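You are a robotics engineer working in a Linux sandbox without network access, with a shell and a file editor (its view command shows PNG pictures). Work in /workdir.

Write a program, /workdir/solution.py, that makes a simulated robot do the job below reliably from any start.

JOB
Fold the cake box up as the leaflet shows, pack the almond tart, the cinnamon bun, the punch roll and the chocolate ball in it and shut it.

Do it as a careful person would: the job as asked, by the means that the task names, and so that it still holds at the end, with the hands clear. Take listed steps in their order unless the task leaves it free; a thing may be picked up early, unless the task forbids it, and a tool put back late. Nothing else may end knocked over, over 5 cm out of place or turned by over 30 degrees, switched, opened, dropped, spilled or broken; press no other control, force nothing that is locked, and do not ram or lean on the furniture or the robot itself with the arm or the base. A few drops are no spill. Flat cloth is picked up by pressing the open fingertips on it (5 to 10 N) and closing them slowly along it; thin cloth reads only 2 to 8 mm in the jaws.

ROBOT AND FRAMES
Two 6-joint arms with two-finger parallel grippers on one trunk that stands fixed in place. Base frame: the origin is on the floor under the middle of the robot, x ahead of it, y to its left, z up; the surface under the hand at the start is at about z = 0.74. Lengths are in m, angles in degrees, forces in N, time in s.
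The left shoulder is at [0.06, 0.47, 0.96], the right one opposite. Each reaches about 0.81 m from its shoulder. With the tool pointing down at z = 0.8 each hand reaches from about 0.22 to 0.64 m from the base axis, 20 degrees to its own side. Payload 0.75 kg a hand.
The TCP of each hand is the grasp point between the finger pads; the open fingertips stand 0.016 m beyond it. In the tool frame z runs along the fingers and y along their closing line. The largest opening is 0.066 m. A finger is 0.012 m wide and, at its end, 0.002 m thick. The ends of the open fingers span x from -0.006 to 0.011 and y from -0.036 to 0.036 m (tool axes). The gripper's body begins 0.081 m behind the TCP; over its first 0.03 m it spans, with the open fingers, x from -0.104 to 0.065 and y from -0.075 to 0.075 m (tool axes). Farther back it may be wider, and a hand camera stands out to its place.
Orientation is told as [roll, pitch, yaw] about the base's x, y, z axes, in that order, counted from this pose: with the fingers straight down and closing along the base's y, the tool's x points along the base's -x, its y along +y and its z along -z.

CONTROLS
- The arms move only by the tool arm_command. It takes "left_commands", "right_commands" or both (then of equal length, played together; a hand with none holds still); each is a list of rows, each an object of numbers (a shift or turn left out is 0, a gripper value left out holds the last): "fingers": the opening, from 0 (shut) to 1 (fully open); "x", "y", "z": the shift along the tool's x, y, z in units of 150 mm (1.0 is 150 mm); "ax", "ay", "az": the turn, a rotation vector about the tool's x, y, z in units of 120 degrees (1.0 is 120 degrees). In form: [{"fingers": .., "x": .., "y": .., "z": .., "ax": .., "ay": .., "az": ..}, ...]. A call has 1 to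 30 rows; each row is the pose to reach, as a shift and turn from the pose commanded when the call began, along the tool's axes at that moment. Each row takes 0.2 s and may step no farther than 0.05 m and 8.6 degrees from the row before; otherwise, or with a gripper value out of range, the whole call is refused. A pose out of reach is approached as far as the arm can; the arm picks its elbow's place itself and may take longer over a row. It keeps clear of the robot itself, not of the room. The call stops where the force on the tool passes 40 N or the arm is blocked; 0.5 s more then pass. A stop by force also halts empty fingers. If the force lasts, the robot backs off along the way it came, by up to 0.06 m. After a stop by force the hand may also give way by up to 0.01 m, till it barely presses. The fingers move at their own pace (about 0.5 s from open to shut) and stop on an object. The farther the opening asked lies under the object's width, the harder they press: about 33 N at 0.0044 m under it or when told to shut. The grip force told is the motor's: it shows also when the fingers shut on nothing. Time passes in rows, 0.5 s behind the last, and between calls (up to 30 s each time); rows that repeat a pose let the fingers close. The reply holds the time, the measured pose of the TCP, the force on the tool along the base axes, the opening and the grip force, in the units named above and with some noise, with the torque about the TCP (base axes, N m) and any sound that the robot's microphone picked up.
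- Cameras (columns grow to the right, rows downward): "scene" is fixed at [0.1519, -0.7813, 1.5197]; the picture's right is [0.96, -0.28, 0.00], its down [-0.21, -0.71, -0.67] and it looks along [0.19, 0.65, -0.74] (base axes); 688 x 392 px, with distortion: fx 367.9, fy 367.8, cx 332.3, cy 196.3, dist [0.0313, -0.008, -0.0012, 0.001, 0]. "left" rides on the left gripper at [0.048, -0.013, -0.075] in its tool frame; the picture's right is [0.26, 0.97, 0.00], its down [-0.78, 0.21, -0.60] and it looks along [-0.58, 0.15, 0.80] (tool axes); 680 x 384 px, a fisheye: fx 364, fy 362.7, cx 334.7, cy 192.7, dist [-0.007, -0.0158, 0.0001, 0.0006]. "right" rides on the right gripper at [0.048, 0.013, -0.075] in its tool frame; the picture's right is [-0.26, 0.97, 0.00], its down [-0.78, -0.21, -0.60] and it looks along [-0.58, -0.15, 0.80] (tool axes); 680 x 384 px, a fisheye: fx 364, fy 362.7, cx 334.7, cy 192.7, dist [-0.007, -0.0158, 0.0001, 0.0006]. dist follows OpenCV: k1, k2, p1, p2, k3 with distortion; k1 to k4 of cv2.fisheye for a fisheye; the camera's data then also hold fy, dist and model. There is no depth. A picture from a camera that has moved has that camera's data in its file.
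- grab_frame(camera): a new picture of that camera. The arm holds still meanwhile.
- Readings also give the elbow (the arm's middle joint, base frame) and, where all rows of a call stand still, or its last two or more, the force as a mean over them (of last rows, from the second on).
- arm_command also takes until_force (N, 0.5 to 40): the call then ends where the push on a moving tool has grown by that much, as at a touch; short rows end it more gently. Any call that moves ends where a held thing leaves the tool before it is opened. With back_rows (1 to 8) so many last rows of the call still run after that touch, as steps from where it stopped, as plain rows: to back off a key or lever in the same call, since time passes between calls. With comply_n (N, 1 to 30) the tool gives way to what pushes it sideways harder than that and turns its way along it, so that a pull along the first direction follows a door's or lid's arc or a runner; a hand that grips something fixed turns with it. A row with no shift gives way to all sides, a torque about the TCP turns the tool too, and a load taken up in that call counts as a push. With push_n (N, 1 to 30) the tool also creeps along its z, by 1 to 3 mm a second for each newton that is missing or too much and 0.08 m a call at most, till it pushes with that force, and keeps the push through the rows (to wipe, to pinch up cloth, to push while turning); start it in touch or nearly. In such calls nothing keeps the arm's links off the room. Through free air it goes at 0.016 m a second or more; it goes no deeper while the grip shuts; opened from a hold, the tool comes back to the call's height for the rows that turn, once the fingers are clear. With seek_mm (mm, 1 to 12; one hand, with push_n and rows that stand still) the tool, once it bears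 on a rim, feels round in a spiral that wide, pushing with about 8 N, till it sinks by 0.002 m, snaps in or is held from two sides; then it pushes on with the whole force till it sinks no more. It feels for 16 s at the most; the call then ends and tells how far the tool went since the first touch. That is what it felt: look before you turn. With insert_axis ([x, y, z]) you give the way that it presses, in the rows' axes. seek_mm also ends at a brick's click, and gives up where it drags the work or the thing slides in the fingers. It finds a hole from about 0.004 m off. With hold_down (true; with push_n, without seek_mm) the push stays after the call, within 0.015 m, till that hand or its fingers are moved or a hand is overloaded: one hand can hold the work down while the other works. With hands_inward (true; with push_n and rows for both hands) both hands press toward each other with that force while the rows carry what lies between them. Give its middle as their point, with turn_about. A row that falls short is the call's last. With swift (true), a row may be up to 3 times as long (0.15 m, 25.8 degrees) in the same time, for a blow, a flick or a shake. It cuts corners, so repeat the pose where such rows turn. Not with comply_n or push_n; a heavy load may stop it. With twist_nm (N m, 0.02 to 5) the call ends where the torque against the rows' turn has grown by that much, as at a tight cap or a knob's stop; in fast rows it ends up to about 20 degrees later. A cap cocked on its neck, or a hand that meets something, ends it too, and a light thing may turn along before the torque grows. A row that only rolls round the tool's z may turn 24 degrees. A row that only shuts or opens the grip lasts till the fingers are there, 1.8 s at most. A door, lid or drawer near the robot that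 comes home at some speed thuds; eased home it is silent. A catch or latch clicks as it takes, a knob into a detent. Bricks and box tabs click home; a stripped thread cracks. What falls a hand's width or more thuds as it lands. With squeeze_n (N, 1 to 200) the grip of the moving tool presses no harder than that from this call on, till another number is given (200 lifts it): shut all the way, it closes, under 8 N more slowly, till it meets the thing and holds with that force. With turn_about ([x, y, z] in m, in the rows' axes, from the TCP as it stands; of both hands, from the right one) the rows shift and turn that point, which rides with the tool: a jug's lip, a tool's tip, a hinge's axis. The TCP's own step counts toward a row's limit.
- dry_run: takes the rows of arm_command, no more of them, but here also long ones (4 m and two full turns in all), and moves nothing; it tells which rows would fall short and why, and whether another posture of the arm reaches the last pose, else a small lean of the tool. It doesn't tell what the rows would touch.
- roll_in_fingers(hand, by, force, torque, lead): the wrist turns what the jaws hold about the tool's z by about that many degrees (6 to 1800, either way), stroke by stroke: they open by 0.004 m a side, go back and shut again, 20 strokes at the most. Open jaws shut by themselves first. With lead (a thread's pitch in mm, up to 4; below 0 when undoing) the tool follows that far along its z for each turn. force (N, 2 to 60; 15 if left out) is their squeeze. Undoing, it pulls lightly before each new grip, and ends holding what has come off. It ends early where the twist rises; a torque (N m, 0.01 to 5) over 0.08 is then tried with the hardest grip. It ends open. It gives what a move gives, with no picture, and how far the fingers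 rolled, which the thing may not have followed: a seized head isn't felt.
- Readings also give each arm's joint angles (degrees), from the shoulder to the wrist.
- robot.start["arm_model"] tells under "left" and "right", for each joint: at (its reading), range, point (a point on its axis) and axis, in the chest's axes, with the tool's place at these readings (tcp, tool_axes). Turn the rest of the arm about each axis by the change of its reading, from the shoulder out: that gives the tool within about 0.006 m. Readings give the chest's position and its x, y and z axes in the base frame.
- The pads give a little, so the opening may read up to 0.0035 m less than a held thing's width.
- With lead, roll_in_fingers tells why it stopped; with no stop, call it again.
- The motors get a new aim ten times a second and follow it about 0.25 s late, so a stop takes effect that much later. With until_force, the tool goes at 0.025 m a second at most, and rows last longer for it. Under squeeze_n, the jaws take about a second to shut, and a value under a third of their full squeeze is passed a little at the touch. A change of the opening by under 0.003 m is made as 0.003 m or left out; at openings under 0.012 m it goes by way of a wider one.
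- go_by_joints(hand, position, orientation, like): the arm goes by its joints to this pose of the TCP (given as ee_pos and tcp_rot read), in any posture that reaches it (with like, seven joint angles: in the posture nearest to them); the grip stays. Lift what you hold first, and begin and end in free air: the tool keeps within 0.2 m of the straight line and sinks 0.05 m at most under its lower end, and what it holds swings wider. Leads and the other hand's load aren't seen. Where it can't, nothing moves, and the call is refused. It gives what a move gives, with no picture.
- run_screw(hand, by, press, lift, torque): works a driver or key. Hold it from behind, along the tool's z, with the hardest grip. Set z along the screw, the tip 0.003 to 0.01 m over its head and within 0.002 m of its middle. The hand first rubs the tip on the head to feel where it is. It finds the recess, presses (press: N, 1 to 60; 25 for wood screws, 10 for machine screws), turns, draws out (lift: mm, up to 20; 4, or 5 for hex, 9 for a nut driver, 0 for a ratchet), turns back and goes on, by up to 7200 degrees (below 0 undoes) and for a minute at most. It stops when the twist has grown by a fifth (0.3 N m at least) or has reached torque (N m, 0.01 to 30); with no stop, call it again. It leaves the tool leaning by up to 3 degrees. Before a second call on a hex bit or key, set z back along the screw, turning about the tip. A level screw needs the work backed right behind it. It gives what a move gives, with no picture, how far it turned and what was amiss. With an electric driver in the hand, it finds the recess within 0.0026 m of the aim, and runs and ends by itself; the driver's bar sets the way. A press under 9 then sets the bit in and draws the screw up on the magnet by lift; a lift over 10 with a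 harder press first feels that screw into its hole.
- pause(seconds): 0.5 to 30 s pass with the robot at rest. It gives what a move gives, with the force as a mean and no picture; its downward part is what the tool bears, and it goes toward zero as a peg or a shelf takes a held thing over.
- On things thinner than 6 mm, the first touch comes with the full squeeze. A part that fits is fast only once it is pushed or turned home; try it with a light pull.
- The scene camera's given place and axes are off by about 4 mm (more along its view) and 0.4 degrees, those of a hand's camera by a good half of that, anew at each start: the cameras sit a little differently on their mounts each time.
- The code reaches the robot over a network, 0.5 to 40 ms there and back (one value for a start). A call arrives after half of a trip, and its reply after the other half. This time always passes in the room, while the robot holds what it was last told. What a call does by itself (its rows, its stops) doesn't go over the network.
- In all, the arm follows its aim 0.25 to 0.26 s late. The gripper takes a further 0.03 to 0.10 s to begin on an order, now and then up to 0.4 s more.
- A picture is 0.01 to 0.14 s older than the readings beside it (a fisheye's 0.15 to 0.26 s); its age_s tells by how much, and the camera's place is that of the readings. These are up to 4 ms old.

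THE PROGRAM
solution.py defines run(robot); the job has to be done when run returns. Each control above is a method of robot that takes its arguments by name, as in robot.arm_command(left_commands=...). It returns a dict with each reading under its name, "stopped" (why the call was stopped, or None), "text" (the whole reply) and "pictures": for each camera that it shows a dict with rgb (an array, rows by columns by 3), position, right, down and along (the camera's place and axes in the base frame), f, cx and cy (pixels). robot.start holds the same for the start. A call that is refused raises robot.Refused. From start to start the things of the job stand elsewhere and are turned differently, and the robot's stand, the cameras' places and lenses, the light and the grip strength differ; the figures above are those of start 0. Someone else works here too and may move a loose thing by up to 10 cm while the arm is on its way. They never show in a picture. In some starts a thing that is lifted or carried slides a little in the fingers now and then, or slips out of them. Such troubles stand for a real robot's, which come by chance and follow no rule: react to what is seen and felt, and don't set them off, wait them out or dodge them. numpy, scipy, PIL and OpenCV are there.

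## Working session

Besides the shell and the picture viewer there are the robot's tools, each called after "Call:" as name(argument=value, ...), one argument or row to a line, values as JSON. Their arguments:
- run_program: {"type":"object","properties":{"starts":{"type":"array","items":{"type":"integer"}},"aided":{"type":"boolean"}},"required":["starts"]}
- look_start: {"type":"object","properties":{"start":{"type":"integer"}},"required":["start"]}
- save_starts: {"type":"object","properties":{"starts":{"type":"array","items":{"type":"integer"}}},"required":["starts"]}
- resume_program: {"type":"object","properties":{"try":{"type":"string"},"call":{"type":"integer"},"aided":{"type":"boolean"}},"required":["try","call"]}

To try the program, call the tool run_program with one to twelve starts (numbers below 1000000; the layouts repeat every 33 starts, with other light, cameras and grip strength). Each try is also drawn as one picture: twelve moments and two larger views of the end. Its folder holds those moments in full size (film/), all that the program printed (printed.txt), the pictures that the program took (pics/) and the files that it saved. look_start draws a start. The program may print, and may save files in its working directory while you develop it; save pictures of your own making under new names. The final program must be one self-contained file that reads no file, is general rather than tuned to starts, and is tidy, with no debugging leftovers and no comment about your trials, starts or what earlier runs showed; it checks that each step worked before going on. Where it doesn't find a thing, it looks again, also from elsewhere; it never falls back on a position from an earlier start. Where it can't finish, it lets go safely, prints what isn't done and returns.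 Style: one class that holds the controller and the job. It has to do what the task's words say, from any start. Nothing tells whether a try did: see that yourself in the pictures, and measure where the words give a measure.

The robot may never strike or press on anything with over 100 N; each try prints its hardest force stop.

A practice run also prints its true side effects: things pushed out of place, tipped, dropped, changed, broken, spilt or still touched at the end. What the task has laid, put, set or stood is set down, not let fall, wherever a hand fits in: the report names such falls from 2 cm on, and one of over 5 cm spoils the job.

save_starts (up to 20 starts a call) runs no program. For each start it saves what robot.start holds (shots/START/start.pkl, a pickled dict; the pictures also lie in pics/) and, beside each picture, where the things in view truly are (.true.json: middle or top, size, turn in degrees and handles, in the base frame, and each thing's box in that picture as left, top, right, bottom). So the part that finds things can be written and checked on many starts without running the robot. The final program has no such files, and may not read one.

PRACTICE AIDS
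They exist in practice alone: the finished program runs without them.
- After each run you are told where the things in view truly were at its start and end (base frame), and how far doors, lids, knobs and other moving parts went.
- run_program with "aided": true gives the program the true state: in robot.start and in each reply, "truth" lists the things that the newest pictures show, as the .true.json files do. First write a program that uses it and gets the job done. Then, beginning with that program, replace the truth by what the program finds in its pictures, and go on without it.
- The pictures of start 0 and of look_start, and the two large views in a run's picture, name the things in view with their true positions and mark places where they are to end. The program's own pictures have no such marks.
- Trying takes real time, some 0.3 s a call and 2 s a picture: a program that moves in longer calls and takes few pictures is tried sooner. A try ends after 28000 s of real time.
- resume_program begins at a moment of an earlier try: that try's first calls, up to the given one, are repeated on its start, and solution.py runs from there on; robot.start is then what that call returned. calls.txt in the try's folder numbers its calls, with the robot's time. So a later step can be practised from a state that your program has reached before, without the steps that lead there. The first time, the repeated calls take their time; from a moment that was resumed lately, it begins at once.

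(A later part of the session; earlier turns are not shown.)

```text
start 15: the program ran to its end; ended at 1451 s after 1138 calls; force stops 1, the hardest at 42 N; side effects: none; picture: runs/078_start15/film.png
truly, at the start (base frame, m): cake box middle [0.353, -0.16, 0.741], turned -158.0 degrees; almond tart middle [0.574, 0.145, 0.752], turned 76.0 degrees; cake box inside top [0.354, -0.162, 0.742], turned -158.0 degrees; cinnamon bun middle [0.371, 0.152, 0.753], turned 178.0 degrees; punch roll middle [0.485, 0.016, 0.752], turned 115.0 degrees; chocolate ball middle [0.468, 0.143, 0.756], turned -170.0 degrees; cake box front wall middle [0.31, -0.056, 0.741], turned to -0.0 degrees (shut 90.0, open 0.0); cake box right front ear middle [0.209, -0.096, 0.741], turned to -0.0 degrees (shut 90.0, open 0.0); cake box wall top middle [0.3, -0.029, 0.741], turned to -0.0 degrees (shut 90.0, open 0.0); cake box right side middle [0.252, -0.202, 0.741], turned to 0.0 degrees (shut 90.0, open 0.0); cake box inner wall middle [0.289, -0.004, 0.741], turned to -0.0 degrees (shut 90.0, open 0.0); cake box left front ear middle [0.411, -0.014, 0.741], turned to -0.0 degrees (shut 90.0, open 0.0); cake box left side middle [0.455, -0.119, 0.741], turned to -0.0 degrees (shut 90.0, open 0.0); cake box back wall middle [0.396, -0.265, 0.741], turned to -0.0 degrees (shut 90.0, open 0.0); cake box right back ear middle [0.295, -0.306, 0.741], turned to 0.0 degrees (shut 90.0, open 0.0); cake box left back ear middle [0.497, -0.223, 0.741], turned to 0.0 degrees (shut 90.0, open 0.0)
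truly, at the end (base frame, m): cake box middle [0.427, 0.185, 0.741], turned 142.0 degrees; almond tart middle [0.396, 0.215, 0.754], turned 12.0 degrees; cake box inside top [0.426, 0.184, 0.742], turned 142.0 degrees; cinnamon bun middle [0.415, 0.136, 0.755], turned 137.0 degrees; punch roll middle [0.357, 0.165, 0.754], turned 108.0 degrees; chocolate ball middle [0.464, 0.176, 0.758], turned 140.0 degrees; cake box right side middle [0.361, 0.236, 0.767], turned to 89.5 degrees (shut 90.0, open 0.0); cake box wall top middle [0.479, 0.252, 0.793], turned to 86.2 degrees (shut 90.0, open 0.0); cake box inner wall middle [0.477, 0.25, 0.768], turned to 93.0 degrees (shut 90.0, open 0.0); cake box front wall middle [0.481, 0.254, 0.767], turned to 89.5 degrees (shut 90.0, open 0.0); cake box right lid wing middle [0.253, 0.099, 0.848], turned to 77.0 degrees (shut 90.0, open 0.0); cake box right back ear middle [0.33, 0.152, 0.767], turned to 88.2 degrees (shut 90.0, open 0.0); cake box back wall middle [0.36, 0.099, 0.756], turned to 34.0 degrees (shut 90.0, open 0.0); cake box lid middle [0.312, 0.037, 0.831], turned to 13.2 degrees (shut 90.0, open 0.0); cake box lid flap middle [0.277, -0.008, 0.915], turned to 41.6 degrees (shut 90.0, open 0.0); cake box left side middle [0.493, 0.133, 0.767], turned to 89.3 degrees (shut 90.0, open 0.0)
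truly, parts that move: cake box front wall turns from 90 (shut) to 0 (open) degrees: -0 at the start, -0.1 to 91.2 on the way, 89.5 at the end; cake box right front ear turns from 90 (shut) to 0 (open) degrees: -0 at the start, -21.9 to 161.6 on the way, 89.6 at the end; cake box wall top turns from 90 (shut) to 0 (open) degrees: -0 at the start, -2.4 to 90.6 on the way, 86.2 at the end; cake box right side turns from 90 (shut) to 0 (open) degrees: 0 at the start, 0 to 151.5 on the way, 89.5 at the end; cake box inner wall turns from 90 (shut) to 0 (open) degrees: -0 at the start, -0 to 127.7 on the way, 93 at the end; cake box left front ear turns from 90 (shut) to 0 (open) degrees: -0 at the start, -30.6 to 153.3 on the way, 89.6 at the end; cake box left side turns from 90 (shut) to 0 (open) degrees: -0 at the start, -0 to 155 on the way, 89.3 at the end; cake box back wall turns from 90 (shut) to 0 (open) degrees: -0 at the start, -2.8 to 90.5 on the way, 34 at the end
checkpoints 195 408 447 595 630 914 947 1108 1137 real 1625

start 16: the program ran to its end; ended at 1485 s after 1148 calls; force stops 1, the hardest at 40 N; side effects: none; picture: runs/078_start16/film.png
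truly, at the start (base frame, m): cake box middle [0.271, -0.208, 0.741], turned -168.0 degrees; almond tart middle [0.534, 0.201, 0.752], turned 99.0 degrees; cake box inside top [0.271, -0.209, 0.742], turned -168.0 degrees; cinnamon bun middle [0.404, 0.253, 0.753], turned -71.0 degrees; punch roll middle [0.33, 0.114, 0.752], turned 8.0 degrees; chocolate ball middle [0.524, 0.034, 0.756], turned 35.0 degrees; cake box left side middle [0.378, -0.186, 0.741], turned to -0.0 degrees (shut 90.0, open 0.0); cake box left front ear middle [0.355, -0.075, 0.741], turned to -0.0 degrees (shut 90.0, open 0.0); cake box front wall middle [0.248, -0.097, 0.741], turned to -0.0 degrees (shut 90.0, open 0.0); cake box wall top middle [0.242, -0.069, 0.741], turned to -0.0 degrees (shut 90.0, open 0.0); cake box inner wall middle [0.237, -0.042, 0.741], turned to -0.0 degrees (shut 90.0, open 0.0); cake box left back ear middle [0.4, -0.296, 0.741], turned to 0.0 degrees (shut 90.0, open 0.0); cake box back wall middle [0.294, -0.319, 0.741], turned to -0.0 degrees (shut 90.0, open 0.0); cake box right side middle [0.163, -0.23, 0.741], turned to 0.0 degrees (shut 90.0, open 0.0); cake box right front ear middle [0.141, -0.119, 0.741], turned to -0.0 degrees (shut 90.0, open 0.0); cake box right back ear middle [0.186, -0.34, 0.741], turned to 0.0 degrees (shut 90.0, open 0.0)
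truly, at the end (base frame, m): cake box middle [0.362, 0.015, 0.741], turned -180.0 degrees; almond tart middle [0.325, 0.046, 0.754], turned 47.0 degrees; cake box inside top [0.362, 0.014, 0.742], turned -180.0 degrees; cinnamon bun middle [0.388, -0.012, 0.755], turned -77.0 degrees; punch roll middle [0.321, -0.02, 0.755], turned -44.0 degrees; chocolate ball middle [0.4, 0.051, 0.758], turned 19.0 degrees; cake box wall top middle [0.362, 0.101, 0.793], turned to 84.7 degrees (shut 90.0, open 0.0); cake box front wall middle [0.362, 0.103, 0.767], turned to 89.5 degrees (shut 90.0, open 0.0); cake box lid flap middle [0.362, 0.094, 0.773], turned to 88.2 degrees (shut 90.0, open 0.0); cake box inner wall middle [0.362, 0.098, 0.768], turned to 94.5 degrees (shut 90.0, open 0.0); cake box right back ear middle [0.307, -0.07, 0.767], turned to 89.5 degrees (shut 90.0, open 0.0); cake box back wall middle [0.363, -0.073, 0.767], turned to 87.6 degrees (shut 90.0, open 0.0); cake box left back ear middle [0.419, -0.069, 0.767], turned to 89.5 degrees (shut 90.0, open 0.0); cake box leaflet middle [0.7, -0.29, 0.873], turned -95.0 degrees; cake box lid middle [0.362, 0.01, 0.794], turned to 91.5 degrees (shut 90.0, open 0.0)
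truly, parts that move: cake box left side turns from 90 (shut) to 0 (open) degrees: -0 at the start, -0 to 154.5 on the way, 89.1 at the end; cake box left front ear turns from 90 (shut) to 0 (open) degrees: -0 at the start, -29.3 to 153.8 on the way, 89.6 at the end; cake box front wall turns from 90 (shut) to 0 (open) degrees: -0 at the start, -0.1 to 91.5 on the way, 89.5 at the end; cake box wall top turns from 90 (shut) to 0 (open) degrees: -0 at the start, -2.7 to 89.8 on the way, 84.7 at the end; cake box inner wall turns from 90 (shut) to 0 (open) degrees: -0 at the start, -0 to 129.3 on the way, 94.5 at the end; cake box left back ear turns from 90 (shut) to 0 (open) degrees: 0 at the start, -29.5 to 172 on the way, 89.5 at the end; cake box back wall turns from 90 (shut) to 0 (open) degrees: -0 at the start, -3.1 to 90.5 on the way, 87.6 at the end; cake box right side turns from 90 (shut) to 0 (open) degrees: 0 at the start, 0 to 153.1 on the way, 89.5 at the end
checkpoints 150 368 408 554 590 915 948 1111 1147 real 1665

start 17: the program ran to its end; ended at 1439 s after 1107 calls; force stops 0; side effects: none; picture: runs/078_start17/film.png
truly, at the start (base frame, m): cake box middle [0.354, -0.069, 0.741], turned 173.0 degrees; almond tart middle [0.548, 0.231, 0.752], turned -107.0 degrees; cake box inside top [0.354, -0.071, 0.742], turned 173.0 degrees; cinnamon bun middle [0.376, 0.225, 0.753], turned -144.0 degrees; punch roll middle [0.269, 0.269, 0.752], turned -73.0 degrees; chocolate ball middle [0.336, 0.418, 0.756], turned 31.0 degrees; cake box front wall middle [0.368, 0.043, 0.741], turned to -0.0 degrees (shut 90.0, open 0.0); cake box wall top middle [0.371, 0.071, 0.741], turned to -0.0 degrees (shut 90.0, open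 0.0); cake box inner wall middle [0.374, 0.099, 0.741], turned to -0.0 degrees (shut 90.0, open 0.0); cake box right front ear middle [0.259, 0.057, 0.741], turned to -0.0 degrees (shut 90.0, open 0.0); cake box right side middle [0.245, -0.056, 0.741], turned to -0.0 degrees (shut 90.0, open 0.0); cake box left front ear middle [0.476, 0.03, 0.741], turned to -0.0 degrees (shut 90.0, open 0.0); cake box left side middle [0.463, -0.083, 0.741], turned to -0.0 degrees (shut 90.0, open 0.0); cake box back wall middle [0.34, -0.182, 0.741], turned to -0.0 degrees (shut 90.0, open 0.0); cake box right back ear middle [0.232, -0.168, 0.741], turned to 0.0 degrees (shut 90.0, open 0.0); cake box left back ear middle [0.449, -0.194, 0.741], turned to 0.0 degrees (shut 90.0, open 0.0)
truly, at the end (base frame, m): cake box middle [0.348, 0.018, 0.741], turned -179.0 degrees; almond tart middle [0.315, 0.05, 0.754], turned -137.0 degrees; cake box inside top [0.348, 0.017, 0.742], turned -179.0 degrees; cinnamon bun middle [0.375, -0.009, 0.755], turned -149.0 degrees; punch roll middle [0.309, -0.017, 0.755], turned -44.0 degrees; chocolate ball middle [0.385, 0.056, 0.758], turned 15.0 degrees; cake box wall top middle [0.347, 0.103, 0.793], turned to 85.4 degrees (shut 90.0, open 0.0); cake box front wall middle [0.347, 0.105, 0.767], turned to 89.5 degrees (shut 90.0, open 0.0); cake box inner wall middle [0.347, 0.1, 0.768], turned to 93.8 degrees (shut 90.0, open 0.0); cake box right back ear middle [0.293, -0.068, 0.767], turned to 89.5 degrees (shut 90.0, open 0.0); cake box back wall middle [0.349, -0.07, 0.767], turned to 87.6 degrees (shut 90.0, open 0.0); cake box left back ear middle [0.405, -0.066, 0.767], turned to 89.5 degrees (shut 90.0, open 0.0); cake box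 lid middle [0.348, 0.012, 0.794], turned to 91.5 degrees (shut 90.0, open 0.0); cake box right lid wing middle [0.267, 0.015, 0.774], turned to 88.0 degrees (shut 90.0, open 0.0); cake box right side middle [0.264, 0.017, 0.767], turned to 89.8 degrees (shut 90.0, open 0.0)
truly, parts that move: cake box front wall turns from 90 (shut) to 0 (open) degrees: -0 at the start, -0.2 to 90.5 on the way, 89.5 at the end; cake box wall top turns from 90 (shut) to 0 (open) degrees: -0 at the start, -2.8 to 90 on the way, 85.4 at the end; cake box inner wall turns from 90 (shut) to 0 (open) degrees: -0 at the start, -0 to 127.6 on the way, 93.8 at the end; cake box right front ear turns from 90 (shut) to 0 (open) degrees: -0 at the start, -23.2 to 158.8 on the way, 89.6 at the end; cake box right side turns from 90 (shut) to 0 (open) degrees: -0 at the start, -0 to 152.4 on the way, 89.8 at the end; cake box left front ear turns from 90 (shut) to 0 (open) degrees: -0 at the start, -31.8 to 156.5 on the way, 89.6 at the end; cake box left side turns from 90 (shut) to 0 (open) degrees: -0 at the start, -0 to 155.3 on the way, 89.1 at the end; cake box back wall turns from 90 (shut) to 0 (open) degrees: -0 at the start, -2.7 to 90.5 on the way, 87.6 at the end
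checkpoints 136 346 386 528 564 827 860 1071 1106 real 1580

start 18: the program ran to its end; ended at 1467 s after 1150 calls; force stops 0; side effects: none; picture: runs/078_start18/film.png
truly, at the start (base frame, m): cake box middle [0.345, -0.104, 0.741], turned -148.0 degrees; almond tart middle [0.476, 0.293, 0.752], turned 85.0 degrees; cake box inside top [0.346, -0.105, 0.742], turned -148.0 degrees; cinnamon bun middle [0.286, 0.165, 0.753], turned -130.0 degrees; punch roll middle [0.48, 0.077, 0.752], turned -126.0 degrees; chocolate ball middle [0.549, 0.193, 0.756], turned -120.0 degrees; cake box right side middle [0.252, -0.162, 0.741], turned to -0.0 degrees (shut 90.0, open 0.0); cake box front wall middle [0.286, -0.008, 0.741], turned to -0.0 degrees (shut 90.0, open 0.0); cake box right front ear middle [0.192, -0.065, 0.741], turned to -0.0 degrees (shut 90.0, open 0.0); cake box wall top middle [0.271, 0.016, 0.741], turned to -0.0 degrees (shut 90.0, open 0.0); cake box inner wall middle [0.256, 0.04, 0.741], turned to -0.0 degrees (shut 90.0, open 0.0); cake box left side middle [0.438, -0.046, 0.741], turned to -0.0 degrees (shut 90.0, open 0.0); cake box back wall middle [0.405, -0.2, 0.741], turned to -0.0 degrees (shut 90.0, open 0.0); cake box left front ear middle [0.378, 0.05, 0.741], turned to -0.0 degrees (shut 90.0, open 0.0); cake box right back ear middle [0.312, -0.257, 0.741], turned to 0.0 degrees (shut 90.0, open 0.0); cake box left back ear middle [0.498, -0.142, 0.741], turned to 0.0 degrees (shut 90.0, open 0.0)
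truly, at the end (base frame, m): cake box middle [0.365, 0.016, 0.741], turned -179.0 degrees; almond tart middle [0.332, 0.052, 0.754], turned 45.0 degrees; cake box inside top [0.365, 0.014, 0.742], turned -179.0 degrees; cinnamon bun middle [0.389, -0.011, 0.755], turned -134.0 degrees; punch roll middle [0.325, -0.023, 0.755], turned -44.0 degrees; chocolate ball middle [0.399, 0.055, 0.758], turned -114.0 degrees; cake box lid flap middle [0.364, 0.079, 0.889], turned to 43.1 degrees (shut 90.0, open 0.0); cake box wall top middle [0.364, 0.101, 0.793], turned to 84.8 degrees (shut 90.0, open 0.0); cake box right front ear middle [0.309, 0.1, 0.767], turned to 89.6 degrees (shut 90.0, open 0.0); cake box front wall middle [0.364, 0.103, 0.767], turned to 89.5 degrees (shut 90.0, open 0.0); cake box inner wall middle [0.364, 0.098, 0.768], turned to 94.4 degrees (shut 90.0, open 0.0); cake box right back ear middle [0.311, -0.07, 0.767], turned to 89.8 degrees (shut 90.0, open 0.0); cake box back wall middle [0.367, -0.074, 0.767], turned to 83.8 degrees (shut 90.0, open 0.0); cake box left back ear middle [0.423, -0.068, 0.767], turned to 89.5 degrees (shut 90.0, open 0.0); cake box lid middle [0.366, -0.01, 0.842], turned to 59.8 degrees (shut 90.0, open 0.0); cake box right lid wing middle [0.285, 0.004, 0.828], turned to 88.0 degrees (shut 90.0, open 0.0)
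truly, parts that move: cake box right side turns from 90 (shut) to 0 (open) degrees: -0 at the start, -0 to 154.3 on the way, 89.7 at the end; cake box front wall turns from 90 (shut) to 0 (open) degrees: -0 at the start, -0.1 to 93.1 on the way, 89.5 at the end; cake box right front ear turns from 90 (shut) to 0 (open) degrees: -0 at the start, -28.3 to 159.8 on the way, 89.6 at the end; cake box wall top turns from 90 (shut) to 0 (open) degrees: -0 at the start, -2.7 to 89.8 on the way, 84.8 at the end; cake box inner wall turns from 90 (shut) to 0 (open) degrees: -0 at the start, -0 to 138.8 on the way, 94.4 at the end; cake box left side turns from 90 (shut) to 0 (open) degrees: -0 at the start, -0 to 154.9 on the way, 89.5 at the end; cake box back wall turns from 90 (shut) to 0 (open) degrees: -0 at the start, -2.1 to 90.5 on the way, 83.8 at the end; cake box left front ear turns from 90 (shut) to 0 (open) degrees: -0 at the start, -30.6 to 158.9 on the way, 89.6 at the end
TROUBLE in shut_box a place is out of reach call 1149
checkpoints 153 371 412 561 597 909 942 1113 real 1680

start 19: the program ran to its end; ended at 1431 s after 1141 calls; force stops 0; side effects: none; picture: runs/078_start19/film.png
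truly, at the start (base frame, m): cake box middle [0.378, -0.213, 0.741], turned 161.0 degrees; almond tart middle [0.426, 0.063, 0.752], turned -112.0 degrees; cake box inside top [0.377, -0.214, 0.742], turned 161.0 degrees; cinnamon bun middle [0.553, 0.28, 0.753], turned 152.0 degrees; punch roll middle [0.42, 0.176, 0.752], turned 12.0 degrees; chocolate ball middle [0.564, -0.063, 0.756], turned 116.0 degrees; cake box right side middle [0.274, -0.177, 0.741], turned to -0.0 degrees (shut 90.0, open 0.0); cake box back wall middle [0.341, -0.319, 0.741], turned to -0.0 degrees (shut 90.0, open 0.0); cake box front wall middle [0.415, -0.106, 0.741], turned to -0.0 degrees (shut 90.0, open 0.0); cake box right back ear middle [0.238, -0.283, 0.741], turned to 0.0 degrees (shut 90.0, open 0.0); cake box left side middle [0.481, -0.248, 0.741], turned to -0.0 degrees (shut 90.0, open 0.0); cake box right front ear middle [0.312, -0.069, 0.741], turned to -0.0 degrees (shut 90.0, open 0.0); cake box wall top middle [0.424, -0.079, 0.741], turned to -0.0 degrees (shut 90.0, open 0.0); cake box left back ear middle [0.444, -0.355, 0.741], turned to 0.0 degrees (shut 90.0, open 0.0); cake box inner wall middle [0.433, -0.052, 0.741], turned to -0.0 degrees (shut 90.0, open 0.0); cake box left front ear middle [0.518, -0.141, 0.741], turned to -0.0 degrees (shut 90.0, open 0.0)
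truly, at the end (base frame, m): cake box middle [0.358, 0.012, 0.741], turned -180.0 degrees; almond tart middle [0.323, 0.044, 0.754], turned -136.0 degrees; cake box inside top [0.358, 0.011, 0.742], turned -180.0 degrees; cinnamon bun middle [0.382, -0.016, 0.755], turned 168.0 degrees; punch roll middle [0.312, -0.024, 0.755], turned -45.0 degrees; chocolate ball middle [0.398, 0.046, 0.758], turned 121.0 degrees; cake box wall top middle [0.357, 0.097, 0.793], turned to 85.0 degrees (shut 90.0, open 0.0); cake box front wall middle [0.357, 0.1, 0.767], turned to 89.5 degrees (shut 90.0, open 0.0); cake box inner wall middle [0.357, 0.095, 0.768], turned to 94.2 degrees (shut 90.0, open 0.0); cake box right back ear middle [0.302, -0.073, 0.767], turned to 89.5 degrees (shut 90.0, open 0.0); cake box back wall middle [0.358, -0.076, 0.767], turned to 87.6 degrees (shut 90.0, open 0.0); cake box left back ear middle [0.414, -0.072, 0.767], turned to 89.5 degrees (shut 90.0, open 0.0); cake box lid middle [0.358, 0.007, 0.794], turned to 91.3 degrees (shut 90.0, open 0.0)
truly, parts that move: cake box right side turns from 90 (shut) to 0 (open) degrees: -0 at the start, -0 to 154.3 on the way, 89.4 at the end; cake box back wall turns from 90 (shut) to 0 (open) degrees: -0 at the start, -2.2 to 90.5 on the way, 87.6 at the end; cake box front wall turns from 90 (shut) to 0 (open) degrees: -0 at the start, -0.1 to 90.8 on the way, 89.5 at the end; cake box right back ear turns from 90 (shut) to 0 (open) degrees: 0 at the start, -28.8 to 172 on the way, 89.5 at the end; cake box left side turns from 90 (shut) to 0 (open) degrees: -0 at the start, -0 to 154.4 on the way, 89.1 at the end; cake box right front ear turns from 90 (shut) to 0 (open) degrees: -0 at the start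, -28.5 to 158.1 on the way, 89.6 at the end; cake box wall top turns from 90 (shut) to 0 (open) degrees: -0 at the start, -2.8 to 89.9 on the way, 85 at the end; cake box left back ear turns from 90 (shut) to 0 (open) degrees: 0 at the start, -28.7 to 172 on the way, 89.5 at the end
checkpoints 159 387 415 559 593 874 906 1104 1140 real 1603

start 20: the program ran to its end; ended at 1472 s after 1157 calls; force stops 0; side effects: none; picture: runs/078_start20/film.png
truly, at the start (base frame, m): cake box middle [0.43, -0.219, 0.741], turned 167.0 degrees; almond tart middle [0.482, 0.017, 0.752], turned 172.0 degrees; cake box inside top [0.43, -0.22, 0.742], turned 167.0 degrees; cinnamon bun middle [0.424, 0.098, 0.753], turned 174.0 degrees; punch roll middle [0.332, 0.146, 0.752], turned 18.0 degrees; chocolate ball middle [0.518, 0.099, 0.756], turned 171.0 degrees; cake box right side middle [0.324, -0.194, 0.741], turned to -0.0 degrees (shut 90.0, open 0.0); cake box right front ear middle [0.35, -0.083, 0.741], turned to -0.0 degrees (shut 90.0, open 0.0); cake box front wall middle [0.456, -0.108, 0.741], turned to -0.0 degrees (shut 90.0, open 0.0); cake box wall top middle [0.463, -0.081, 0.741], turned to -0.0 degrees (shut 90.0, open 0.0); cake box right back ear middle [0.298, -0.303, 0.741], turned to 0.0 degrees (shut 90.0, open 0.0); cake box inner wall middle [0.469, -0.054, 0.741], turned to -0.0 degrees (shut 90.0, open 0.0); cake box back wall middle [0.405, -0.329, 0.741], turned to -0.0 degrees (shut 90.0, open 0.0); cake box left side middle [0.537, -0.244, 0.741], turned to -0.0 degrees (shut 90.0, open 0.0); cake box left front ear middle [0.563, -0.133, 0.741], turned to -0.0 degrees (shut 90.0, open 0.0); cake box right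 lid wing middle [0.281, -0.416, 0.741], turned to 0.0 degrees (shut 90.0, open 0.0)
truly, at the end (base frame, m): cake box middle [0.356, 0.018, 0.741], turned -179.0 degrees; almond tart middle [0.323, 0.048, 0.754], turned -134.0 degrees; cake box inside top [0.356, 0.017, 0.742], turned -179.0 degrees; cinnamon bun middle [0.38, -0.012, 0.755], turned 172.0 degrees; punch roll middle [0.315, -0.018, 0.755], turned -44.0 degrees; chocolate ball middle [0.391, 0.055, 0.758], turned 158.0 degrees; cake box wall top middle [0.355, 0.103, 0.793], turned to 86.6 degrees (shut 90.0, open 0.0); cake box front wall middle [0.355, 0.105, 0.767], turned to 89.5 degrees (shut 90.0, open 0.0); cake box inner wall middle [0.355, 0.1, 0.768], turned to 92.6 degrees (shut 90.0, open 0.0); cake box right back ear middle [0.301, -0.068, 0.767], turned to 89.5 degrees (shut 90.0, open 0.0); cake box back wall middle [0.357, -0.07, 0.767], turned to 87.7 degrees (shut 90.0, open 0.0); cake box left back ear middle [0.413, -0.066, 0.767], turned to 89.5 degrees (shut 90.0, open 0.0); cake box lid middle [0.356, 0.012, 0.793], turned to 92.0 degrees (shut 90.0, open 0.0); cake box right lid wing middle [0.275, 0.015, 0.773], turned to 88.4 degrees (shut 90.0, open 0.0)
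truly, parts that move: cake box right side turns from 90 (shut) to 0 (open) degrees: -0 at the start, -0 to 156.8 on the way, 90.3 at the end; cake box right front ear turns from 90 (shut) to 0 (open) degrees: -0 at the start, -39 to 161.1 on the way, 89.6 at the end; cake box front wall turns from 90 (shut) to 0 (open) degrees: -0 at the start, -0.1 to 90.5 on the way, 89.5 at the end; cake box wall top turns from 90 (shut) to 0 (open) degrees: -0 at the start, -2.5 to 90.2 on the way, 86.6 at the end; cake box right back ear turns from 90 (shut) to 0 (open) degrees: 0 at the start, -39.5 to 172 on the way, 89.5 at the end; cake box inner wall turns from 90 (shut) to 0 (open) degrees: -0 at the start, -0 to 132.5 on the way, 92.6 at the end; cake box back wall turns from 90 (shut) to 0 (open) degrees: -0 at the start, -2.8 to 90.5 on the way, 87.7 at the end; cake box left side turns from 90 (shut) to 0 (open) degrees: -0 at the start, -0 to 154.6 on the way, 90.2 at the end
checkpoints 201 412 453 585 621 927 959 1120 1156 real 1616
```

```bash
cd /workdir && wc -l core.py job.py dev.py && cat job.py | sed -n 1,420p
```

```text
  648 core.py
 1021 job.py
   73 dev.py
 1742 total
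from core import *

# For each flap that is lifted off the table: the creases it turns by, its width, and where along it to work.
FLAPS = {'side+': (['side+'], 52.1, 0), 'side-': (['side-'], 52.1, 0), 'inner': (['top', 'inner'], 53.0, 0),
         'wing+': (['wing+'], 44.0, -15), 'wing-': (['wing-'], 44.0, 15), 'flap': (['flap'], 45.4, 0)}
DEPTH = 15.0  # of a pinch over a panel's edge
# For each pastry: length, width, height and its place in the box.
PASTRIES = {'almond tart': (59, 44, 24, (33, -33)), 'cinnamon bun': (54, 53, 26, (-29, 29)),
            'punch roll': (68, 25, 25, (37, 37)), 'chocolate ball': (39, 38, 32, (-38, -38))}
SQUEEZE = 3.2
LOCKED = dict.fromkeys(('front', 'top', 'inner', 'ear+', 'ear-', 'side+', 'side-'), 89.5)
# Where (x, y, yaw) the box is worked on, so that the arms reach each part of it well.
STATIONS = {'sides': (388, -200, 180), 'ears': (360, -200, 180), 'front': (340, -135, 180), 'lid': (390, -130, 180),
            'far wing': (395, -55, 160), 'packing': (360, 10, 180)}
# Views of the blank that calibrate a hand: where along it to look, the tool's yaw and tilt, and its height.
CALIBRATION = {'right': ((60, 0, (0, 10), 200), (-60, -50, (15, 0), 130), (-60, 50, (-15, -10), 110),
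                         (40, 100, (0, -20), 150), (120, -95, (0, 0), 120), (0, 0, (10, 25), 120)),
               'left': ((-100, -60, (0, 0), 200), (-140, 0, (-20, 0), 130), (-150, -130, (-10, -15), 120),
                        (-150, 50, (-25, 10), 140), (-160, -90, (0, 15), 110), (-130, -20, (-35, -10), 120))}


def family(name):
    """A panel and all that hang on it."""
    return [name] + [m for n in NAMES if PANELS[n][0] == name for m in family(n)]


def settled(angle):
    """Where a crease springs back to from a fold by this angle."""
    return max(0.0, 0.57 * (angle - 11))


def front_states(*states):
    """The creases' angles for each pair of the front wall's angle and the inner wall's fold."""
    return [{'front': front, 'top': fold / 2, 'inner': fold / 2} for front, fold in states]


def arc(start, end, step):
    return np.linspace(start, end, int(abs(end - start) / step) + 2)[1:]


class Job(Core):
    # ---- the box's frame

    def at(self, point):
        R, t = panel_frames(self.x)['floor']
        return t - EZ + R @ np.array(point, float)

    def along(self, direction):
        return turn(EZ, self.x[BOX + 2]) @ np.array(direction, float)

    def angle(self, *creases):
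        return sum(self.x[CREASE[name]] for name in creases)

    def grip(self, hand):
        return self.reading[hand + '_gripper_force']

    # ---- looking at the box

    def locate(self, shot, shift=5.0, yaw=2.0, guesses=({},), doubt=4.0):
        """Finds the box in a picture, starting from each guess of some creases' angles."""
        find_edges = self.box_edges(shot)
        self.loosen(shift, yaw)
        x, P, fits = self.x, self.P, []
        for guess in guesses:
            self.x, self.P = x.copy(), P.copy()
            for name, angle in guess.items():
                self.expect(name, angle, doubt)
            prior = self.P.copy()
            free = [BOX, BOX + 1, BOX + 2] + [CREASE[name] for name in guess]
            if len(guesses) > 1:
                self.fit(shot, find_edges, 5, free)
            fits.append((self.merit, self.x, prior))
        self.scores = [float(f[0]) for f in fits]  # DEV
        _, best, self.P = max(fits, key=lambda fit: fit[0])
        self.x = np.r_[x[:BOX], best[BOX:SHOT], x[SHOT:]]
        share = self.fit(shot, find_edges)
        self.seen(shot, share, guesses[0])  # DEV
        if share < 0.7:
            self.x, self.P = x, P
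        return share >= 0.7

    def overlook(self, hand, target, R, height):
        """Takes the hand to where its camera has a place in view, leaning it as far as is needed to reach there."""
        shoulder = SHOULDER[hand]
        for lean in range(0, 50, 3):
            axes = turn(unit(np.cross(target - shoulder, EZ)), lean) @ R
            p = np.r_[target[:2], TABLE] + axes @ [0.3, 0, -1] * height / -axes[2, 2]
            p[0] = max(p[0], 240)
            if np.linalg.norm(p - HAND * axes[:, 2] - shoulder) < 580:
                with suppress(Stopped):
                    if abs(self.joints_for(hand, p, axes)[5]) < 170:
                        self.hover(hand, p, axes, height)
                        return True
                break
        return False

    def vantages(self, hand, target, R):
        """Takes the hand to one place after another from which its camera sees the target."""
        for height, spin in ((170, 0), (170, 90), (170, -90), (220, 40), (220, -40), (170, 180), (200, 135), (200, -135)):
            if self.overlook(hand, target, turn(EZ, spin) @ R, height):
                yield

    def seek(self, shot, reach, spin, guesses=({},), doubt=4.0):
        """Finds the box in a picture even if it lies far from where it is thought to be."""
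        x = self.x.copy()
        self.x[BOX:BOX + 3], share = self.spot_box(shot, reach, x[BOX + 2] + np.arange(-spin, spin + 1, 3))
        self.log('seek', share, self.x[BOX:BOX + 3])  # DEV
        if share > 0.15 and self.locate(shot, 10, 3, guesses, doubt):
            return True
        self.x = x
        return False

    def inspect(self, target, R, shift=5.0, yaw=2.0, guesses=({},), doubt=4.0, hand='right'):
        """Finds the box in a picture of a place on it, or failing that from elsewhere."""
        for k, _ in enumerate(self.vantages(hand, target, R)):
            shot = self.photo(hand)
            if self.locate(shot, shift * (1 + k), yaw * (1 + k), guesses, doubt) or k and self.seek(shot, 130, 42, guesses, doubt):
                return
        raise Trouble('the box is not found')

    def find_blank(self):
        """Finds the flat blank with the scene camera, or failing that with the right hand's."""
        self.x[BOX:BOX + 3] = 420, -80, 180
        for attempt, camera in enumerate(('scene', 'scene', 'right', 'right', 'right')):
            if attempt == 1:
                self.park('left')
                self.park('right')
            if camera == 'right':
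                self.overlook(camera, np.array([400, 200 * attempt - 800, TABLE]), DOWN, 300)
            if self.seek(self.photo(camera), 360, 180):
                return
        raise Trouble('the blank is not found')

    def calibrate(self, hand):
        """Learns where a hand and its camera truly are from pictures of its fingers and the blank."""
        shots = []
        for spot, yaw, tilt, height in CALIBRATION[hand] * 2:
            if len(shots) < 5 and self.overlook(hand, self.at([0, spot, 0]), turn([*tilt, 0]) @ turn(EZ, yaw) @ DOWN, height):
                shot = self.photo(hand)
                if len(shots) < 2:
                    self.fit_fingers(shot)
                if self.locate(shot, 0, 0) or self.seek(shot, 130, 42):
                    shots.append(shot)
        if len(shots) < 4:
            raise Trouble(f'the {hand} camera does not see the blank')

    # ---- simple moves

    def leaned(self, hand, p, R):
        """The pose, with the tool leaning toward the shoulder as far as is needed to reach it."""
        shoulder = SHOULDER[hand]
        for lean in range(0, 50, 3):
            axes = turn(unit(np.cross(p - shoulder, EZ)), lean) @ R
            if np.linalg.norm(p - HAND * axes[:, 2] - shoulder) < 588:
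                return p, axes
        raise Trouble('a place is out of reach')

    def hover(self, hand, p, R, height=110.0, opening=66):
        """Rises clear of the box and goes over a place."""
        p0, R0 = self.tool(hand, self.goal[hand])
        if p0[2] < TABLE + 105 or self.gap[hand] != opening:
            above = self.leaned(hand, np.r_[p0[:2], max(p0[2], TABLE + 110)], R0)
            self.move(hand, [(*above, None), (*above, opening)], speed=40)
        q = self.joints_for(hand, *self.leaned(hand, np.r_[p[:2], TABLE + height], R))
        if abs(q - self.goal[hand]).max() > 0.5:
            self.jump(hand, q)

    def park(self, hand):
        """Takes a hand out of the other one's way."""
        q = solve(hand, np.array([300, -400 * SIDE[hand], 1000.0]), DOWN)
        p0, R0 = self.tool(hand, self.goal[hand])
        if p0[2] < TABLE + 150:
            self.move(hand, [(*self.leaned(hand, np.r_[p0[:2], TABLE + 160], R0), None)])
        if abs(q - self.goal[hand]).max() > 0.5:
            self.jump(hand, q)

    def upright(self, hand, p, across):
        """Axes of a tool that points down and closes along a direction, with the wrist turned least."""
        choices = [np.c_[np.cross(s * across, -EZ), s * across, -EZ] for s in (1, -1)]
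        joints = [self.joints_for(hand, p, R) for R in choices]
        if joints[0] is None:
            raise Trouble('a place is out of reach')
        return choices[int(abs(joints[1][5]) < abs(joints[0][5]))]

    def stands_at(self, station):
        off = STATIONS[station] - self.x[BOX:BOX + 3]
        return np.linalg.norm(off[:2]) < 10 and abs(wrap(off[2])) < 4

    def drag(self, place):
        """Slides the flat blank to (x, y) with the right hand's open fingertips pressed on its floor."""
        hand = 'right'
        self.survey()
        for _ in range(5):
            way = np.r_[place - self.x[BOX:BOX + 2], 0]
            if np.linalg.norm(way) < 14:
                return
            R = self.upright(hand, self.at([0, 0, 30]), self.along(EY))
            p = self.at([0, 0, 3.4]) - R @ TIP
            self.hover(hand, p, R)
            with suppress(Stopped):
                self.move(hand, [(p + 22 * EZ, R, 66), (p + 5 * EZ, R, 66)])
                self.move(hand, [(p, R, 66)], speed=3, press=16, wait=1)
                start = self.tool(hand)[0]
                self.move(hand, [(p + way + 4 * unit(way), R, 66)], speed=10, press=16, wait=1)
                self.x[BOX:BOX + 2] += (self.tool(hand)[0] - start)[:2]
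                self.note('dragged')  # DEV
            p, R = self.tool(hand)
            self.move(hand, [(p + 6 * EZ, R, 66)], speed=4)
            self.survey(shift=8, yaw=3)
        raise Trouble('the blank does not slide to its place')

    # ---- folding flaps that lie flat

    def crease(self, name):
        """The point on the table under a flap's crease where it is worked, and the way out over the flap."""
        creases, _, offset = FLAPS[name]
        parent, _, axis, _ = PANELS[creases[0]]
        R, t = panel_frames(self.x)[parent]
        point = np.mean([PANELS[c][1] for c in creases], 0) + offset * np.array(axis)
        return np.r_[(t + R @ [*point, 0])[:2], TABLE], unit(np.cross(EZ, R @ [*axis, 0]))

    def straddle(self, hand, origin, out, outer=False, pitch=0.0):
        """Poses with the fingers closing along `out`: the inner (or outer) fingertip at (u, z), rolled inward."""
        R0 = turn(out, pitch) @ self.upright(hand, origin + 60 * EZ, out)
        side = np.sign(R0[:, 1] @ out) * (1 if outer else -1)

        def pose(u, z, roll, span, opening=None):
            rolled = turn(np.cross(out, EZ), roll) @ R0
            tip = origin + u * out + z * EZ
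            return tip - rolled @ (TIP + [0, side * span / 2, 0]), rolled, span if opening is None else opening
        return pose

    def stance(self, name):
        """Poses with one fingertip `inset` behind a flap's crease and the other beyond the flap."""
        pose = self.straddle('right', *self.crease(name))
        return lambda inset, z, *rest: pose(-inset, z + 3.4, *rest)

    def softness(self, hand):
        """How far a newton lifts the tool."""
        q = self.goal[hand]
        return chain(hand, q + servo_error(hand, q, 1)[0] - servo_error(hand, q)[0])[0][2] - chain(hand, q)[0][2]

    def bear_down(self, hand, pose, force):
        """Comes down onto a pose and presses there until the arm reads this force."""
        self.move(hand, [pose], speed=3, press=0.8 * force, wait=1)
        for _ in range(3):
            missing = force - self.reading[hand + '_contact_force'][2]
            if abs(missing) < 2.5:
                break
            self.move(hand, [pose], press=min(self.press[hand] + 1.2 * missing, 55), steady=True, wait=1)

    def push(self, hand, pose, force, tolerance=1.5):
        """Goes to a pose against a springy load of about this force, pressing more or less until it is there."""
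        self.move(hand, [pose], speed=6, spin=4, jaws=4, press=force, wait=1)
        for _ in range(3):
            high = self.tool(hand)[0][2] - pose[0][2]
            if abs(high) < tolerance or self.press[hand] > force + 12:
                return
            self.move(hand, [pose], press=self.press[hand] + np.clip(high / self.softness(hand), -5, 5), steady=True, wait=1)

    def set_tips(self, pose, inset, span, force, drop):
        """Sets the inner fingertip on the card and the outer one `drop` lower; returns the roll for that."""
        asked = 0.7 * drop
        roll = -np.degrees(asked / span)
        self.move('right', [pose(inset, 25, roll, span), pose(inset, 4, roll, span)])
        self.trim('right')
        self.bear_down('right', pose(inset, 0, roll, span), force)
        for _ in range(3):
            tilt = self.tool('right')[1][2, 1] * np.sign(pose(inset, 0, -10, span)[1][2, 1])
            missing = drop - tilt * self.opening('right')
            if missing < 0.25 or asked > drop + 0.6:
                break
            asked += missing + 0.1
            roll = -np.degrees(asked / span)
            self.pressed(pose(inset, 0, roll, span), force, wait=1)
        return roll

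    def pressed(self, pose, force=None, **options):
        """Moves the right hand on while it presses, easing or adding to the press toward a force."""
        missing = 0 if force is None else np.clip(force - self.reading['right_contact_force'][2], -14, 3)
        self.move('right', [pose], press=self.press['right'] + missing, steady=True, **options)

    def take_off(self, hand, opening):
        """Eases the press, opens the fingers about the lower one and draws them away along their length."""
        for _ in range(3):
            p, R = self.tool(hand)
            eased = [(p, R, None)] if self.press[hand] > 5 else []
            p = p + 3 * EZ + R[:, 1] * np.clip(R[2, 1] / 0.4, -1, 1) * max(opening - self.opening(hand), 0) / 2
            with suppress(Stopped):
                away = self.leaned(hand, p + 25 * EZ - 50 * R[:, 2], R)
                return self.move(hand, [*eased, (p, R, opening), (p, R, opening), (*away, opening)])
        raise Trouble('a hand is stuck')

    def straighten(self, hand):
        """Opens the fingers and turns the hand upright, both about the lower fingertip, and then lifts it."""
        for _ in range(3):
            p, R = self.tool(hand)
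            low = -np.clip(R[2, 1] / 0.15, -1, 1)
            tip = p + R @ (TIP + [0, low * self.opening(hand) / 2, 0]) + 4 * EZ
            upright = turn(0.8 * np.degrees(np.cross(R[:, 2], -EZ))) @ R
            poses = [(tip + rise * EZ - axes @ (TIP + [0, low * 33, 0]), axes, 66)
                     for rise, axes in ((0, R), (0, R), (3, upright), (60, upright))]
            with suppress(Stopped):
                return self.move(hand, poses[:3] + [(*self.leaned(hand, *poses[3][:2]), 66)])
        raise Trouble('a hand is stuck')

    def follow_tips(self, name):
        """Takes the crease to lie just beyond the inner fingertip, which drags the blank a little."""
        p, R = self.tool('right')
        crease, out = self.crease(name)
        tip = min((p + R @ (TIP + [0, s * self.opening('right') / 2, 0]) - crease) @ out for s in (1, -1))
        self.x[BOX:BOX + 2] += np.clip(tip + 6, -8, 8) * out[:2]

    def roll_up(self, pose, inset, squeeze):
        """Rolls the hand about its inner fingertip and back, so that the outer one lifts the edge that it bears on.

        The hand draws inward as it rolls, which makes the table's friction help to hold the card.
        """
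        shut = self.opening('right') - 12
        for roll in (14, 26, 36, 45):
            self.pressed(pose(inset + roll / 6, 0, roll, self.opening('right') - 1, shut), 23, spin=4, squeeze_n=squeeze)
            self.note('rolled', name=self.doing)  # DEV
        self.pressed(pose(inset + 7, 0, 44, self.opening('right') + 5), 12, squeeze_n=200)
        self.pressed(pose(inset + 6, 0, 40, 66), jaws=7)
        self.pressed(pose(inset + 5, 0, 12, 66), 10)

    def prise(self, name, attempt):
        """Lifts a flat flap: its edge is squeezed toward a fingertip behind the crease, and the hand rolls."""
        width, inset = FLAPS[name][1], 7.5
        self.hover('right', *self.stance(name)(inset, 0, 0, 55)[:2], 70)
        self.locate(self.photo('right'), 1, 0.3)
        pose = self.stance(name)
        roll = self.set_tips(pose, inset, width + inset + 4, 26, (1.6, 2.0, 1.2)[attempt % 3])
        self.note('down', name=name)  # DEV
        span, squeeze = width + inset - 1.5, width + inset - 3.5
        for _ in range(3):
            self.pressed(pose(inset, 0, roll, span, squeeze), wait=1)
            self.note('squeeze', name=name)  # DEV
            if self.grip('right') > 6:
                break
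            squeeze -= 3.1
        self.roll_up(pose, inset, 8)

    def lever(self, name):
        """Folds a flap whose edge stands off the table: closes on it as far as it gives way, then rolls."""
        creases, width, _ = FLAPS[name]
        pose, inset, angle = self.stance(name), 5 + 4 * len(creases), self.angle(*creases)
        self.hover('right', *pose(inset, 0, 0, 55)[:2])
        span = width * np.cos(np.radians(angle)) + inset
        self.set_tips(pose, inset, min(66, span + 6), 24, 0)
        self.note('down', name=name)  # DEV
        span += 1
        while span > 0.66 * width + inset and self.grip('right') < 5:
            span -= 3.2
            self.pressed(pose(inset, 0, 0, span + 0.5, span), wait=1)
            self.note('closed', name=name)  # DEV
        if self.grip('right') >= 5:
            return self.roll_up(pose, inset, 5.5)
        self.pressed(pose(inset, 0, 0, inset + 3), jaws=3.5, wait=1)
        self.note('slid', name=name)  # DEV
        # The lid's flap is folded no farther than it has to be, since its spring holds the lid shut.
        for roll, force in ((16, 22), (3, 19)) if name == 'flap' else ((22, 22), (45, 19), (3, 19)):
            self.pressed(pose(inset, 0, roll, inset + 3 - roll / 15), force)
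            self.note('rolled', name=name)  # DEV
        self.pressed(pose(inset, 0, 0, 45), jaws=10)

    def lift_flap(self, name):
        creases, width, _ = FLAPS[name]
        self.doing = name  # DEV
        angles, failed = [self.angle(*creases)], 0
        for _ in range(10):
            guesses = [{crease: angle / len(creases) for crease in creases} for angle in angles]
            self.inspect(*self.stance(name)(7, 0, 0, 55)[:2], guesses=guesses, doubt=6 / len(creases))
            angle, angles = self.angle(*creases), range(0, 73, 12)
            if angle > (43 if name == 'flap' else 52):
                return
            with suppress(Stopped):
                if angle < 9:
                    failed += 1
                    self.prise(name, failed - 1)
                else:
                    self.lever(name)
            self.follow_tips(name)
            self.straighten('right')
        raise Trouble(f'the {name} does not come up')

    # ---- folding flaps that stand

    def held(self, hand, name, spot, toward, end, offset=0.0, signs=(1, -1)):
        """Poses of a hand that pinches a panel at a spot, with its fingers along `toward`.

        Their share runs from 0, the box as it is, to 1, with the entries of the state that `end` gives as (from, to).
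        """
        x, z = self.x.copy(), np.r_[toward, 0.0]

        def grasp(sign):
            def pose(share, back=0.0, opening=0.0, lift=0.0, lag=0.0):
                for i, (first, last) in end.items():
                    x[i] = first + share * (last - first)
                R, t = panel_frames(x)[name]
                # With lag the hand turns back about the outer fingertip, and opens to leave the edge room.
                axes = R @ turn([*PANELS[name][2], 0], -lag) @ np.c_[np.cross(sign * EZ, z), sign * EZ, z]
                gap = lag and 4 + 23 * np.sin(np.radians(lag))
                tip = t + R @ (np.r_[spot, -1 if lag else offset] - back * z) + lift * EZ
                return tip - axes @ (TIP - [0, sign * gap / 2, 0]), axes, opening + gap
            return pose

        def twist(pose):
            joints = [self.joints_for(hand, *pose(share)[:2]) for share in np.linspace(0, 1, 8)]
            return np.inf if any(q is None for q in joints) else abs(np.unwrap([q[5] for q in joints], period=360)).max()
        best = min(map(grasp, signs), key=twist)
        if twist(best) > 172:
            raise Trouble('a place is out of reach')
        return best

    def pinch(self, hand, pose, gap):
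        self.hover(hand, *pose(0, 60)[:2])
        self.move(hand, [pose(0, 40, gap), pose(0, 0, gap)])
        self.trim(hand, 1.5, 2)
        self.move(hand, [pose(0)], wait=2, squeeze_n=200)
```

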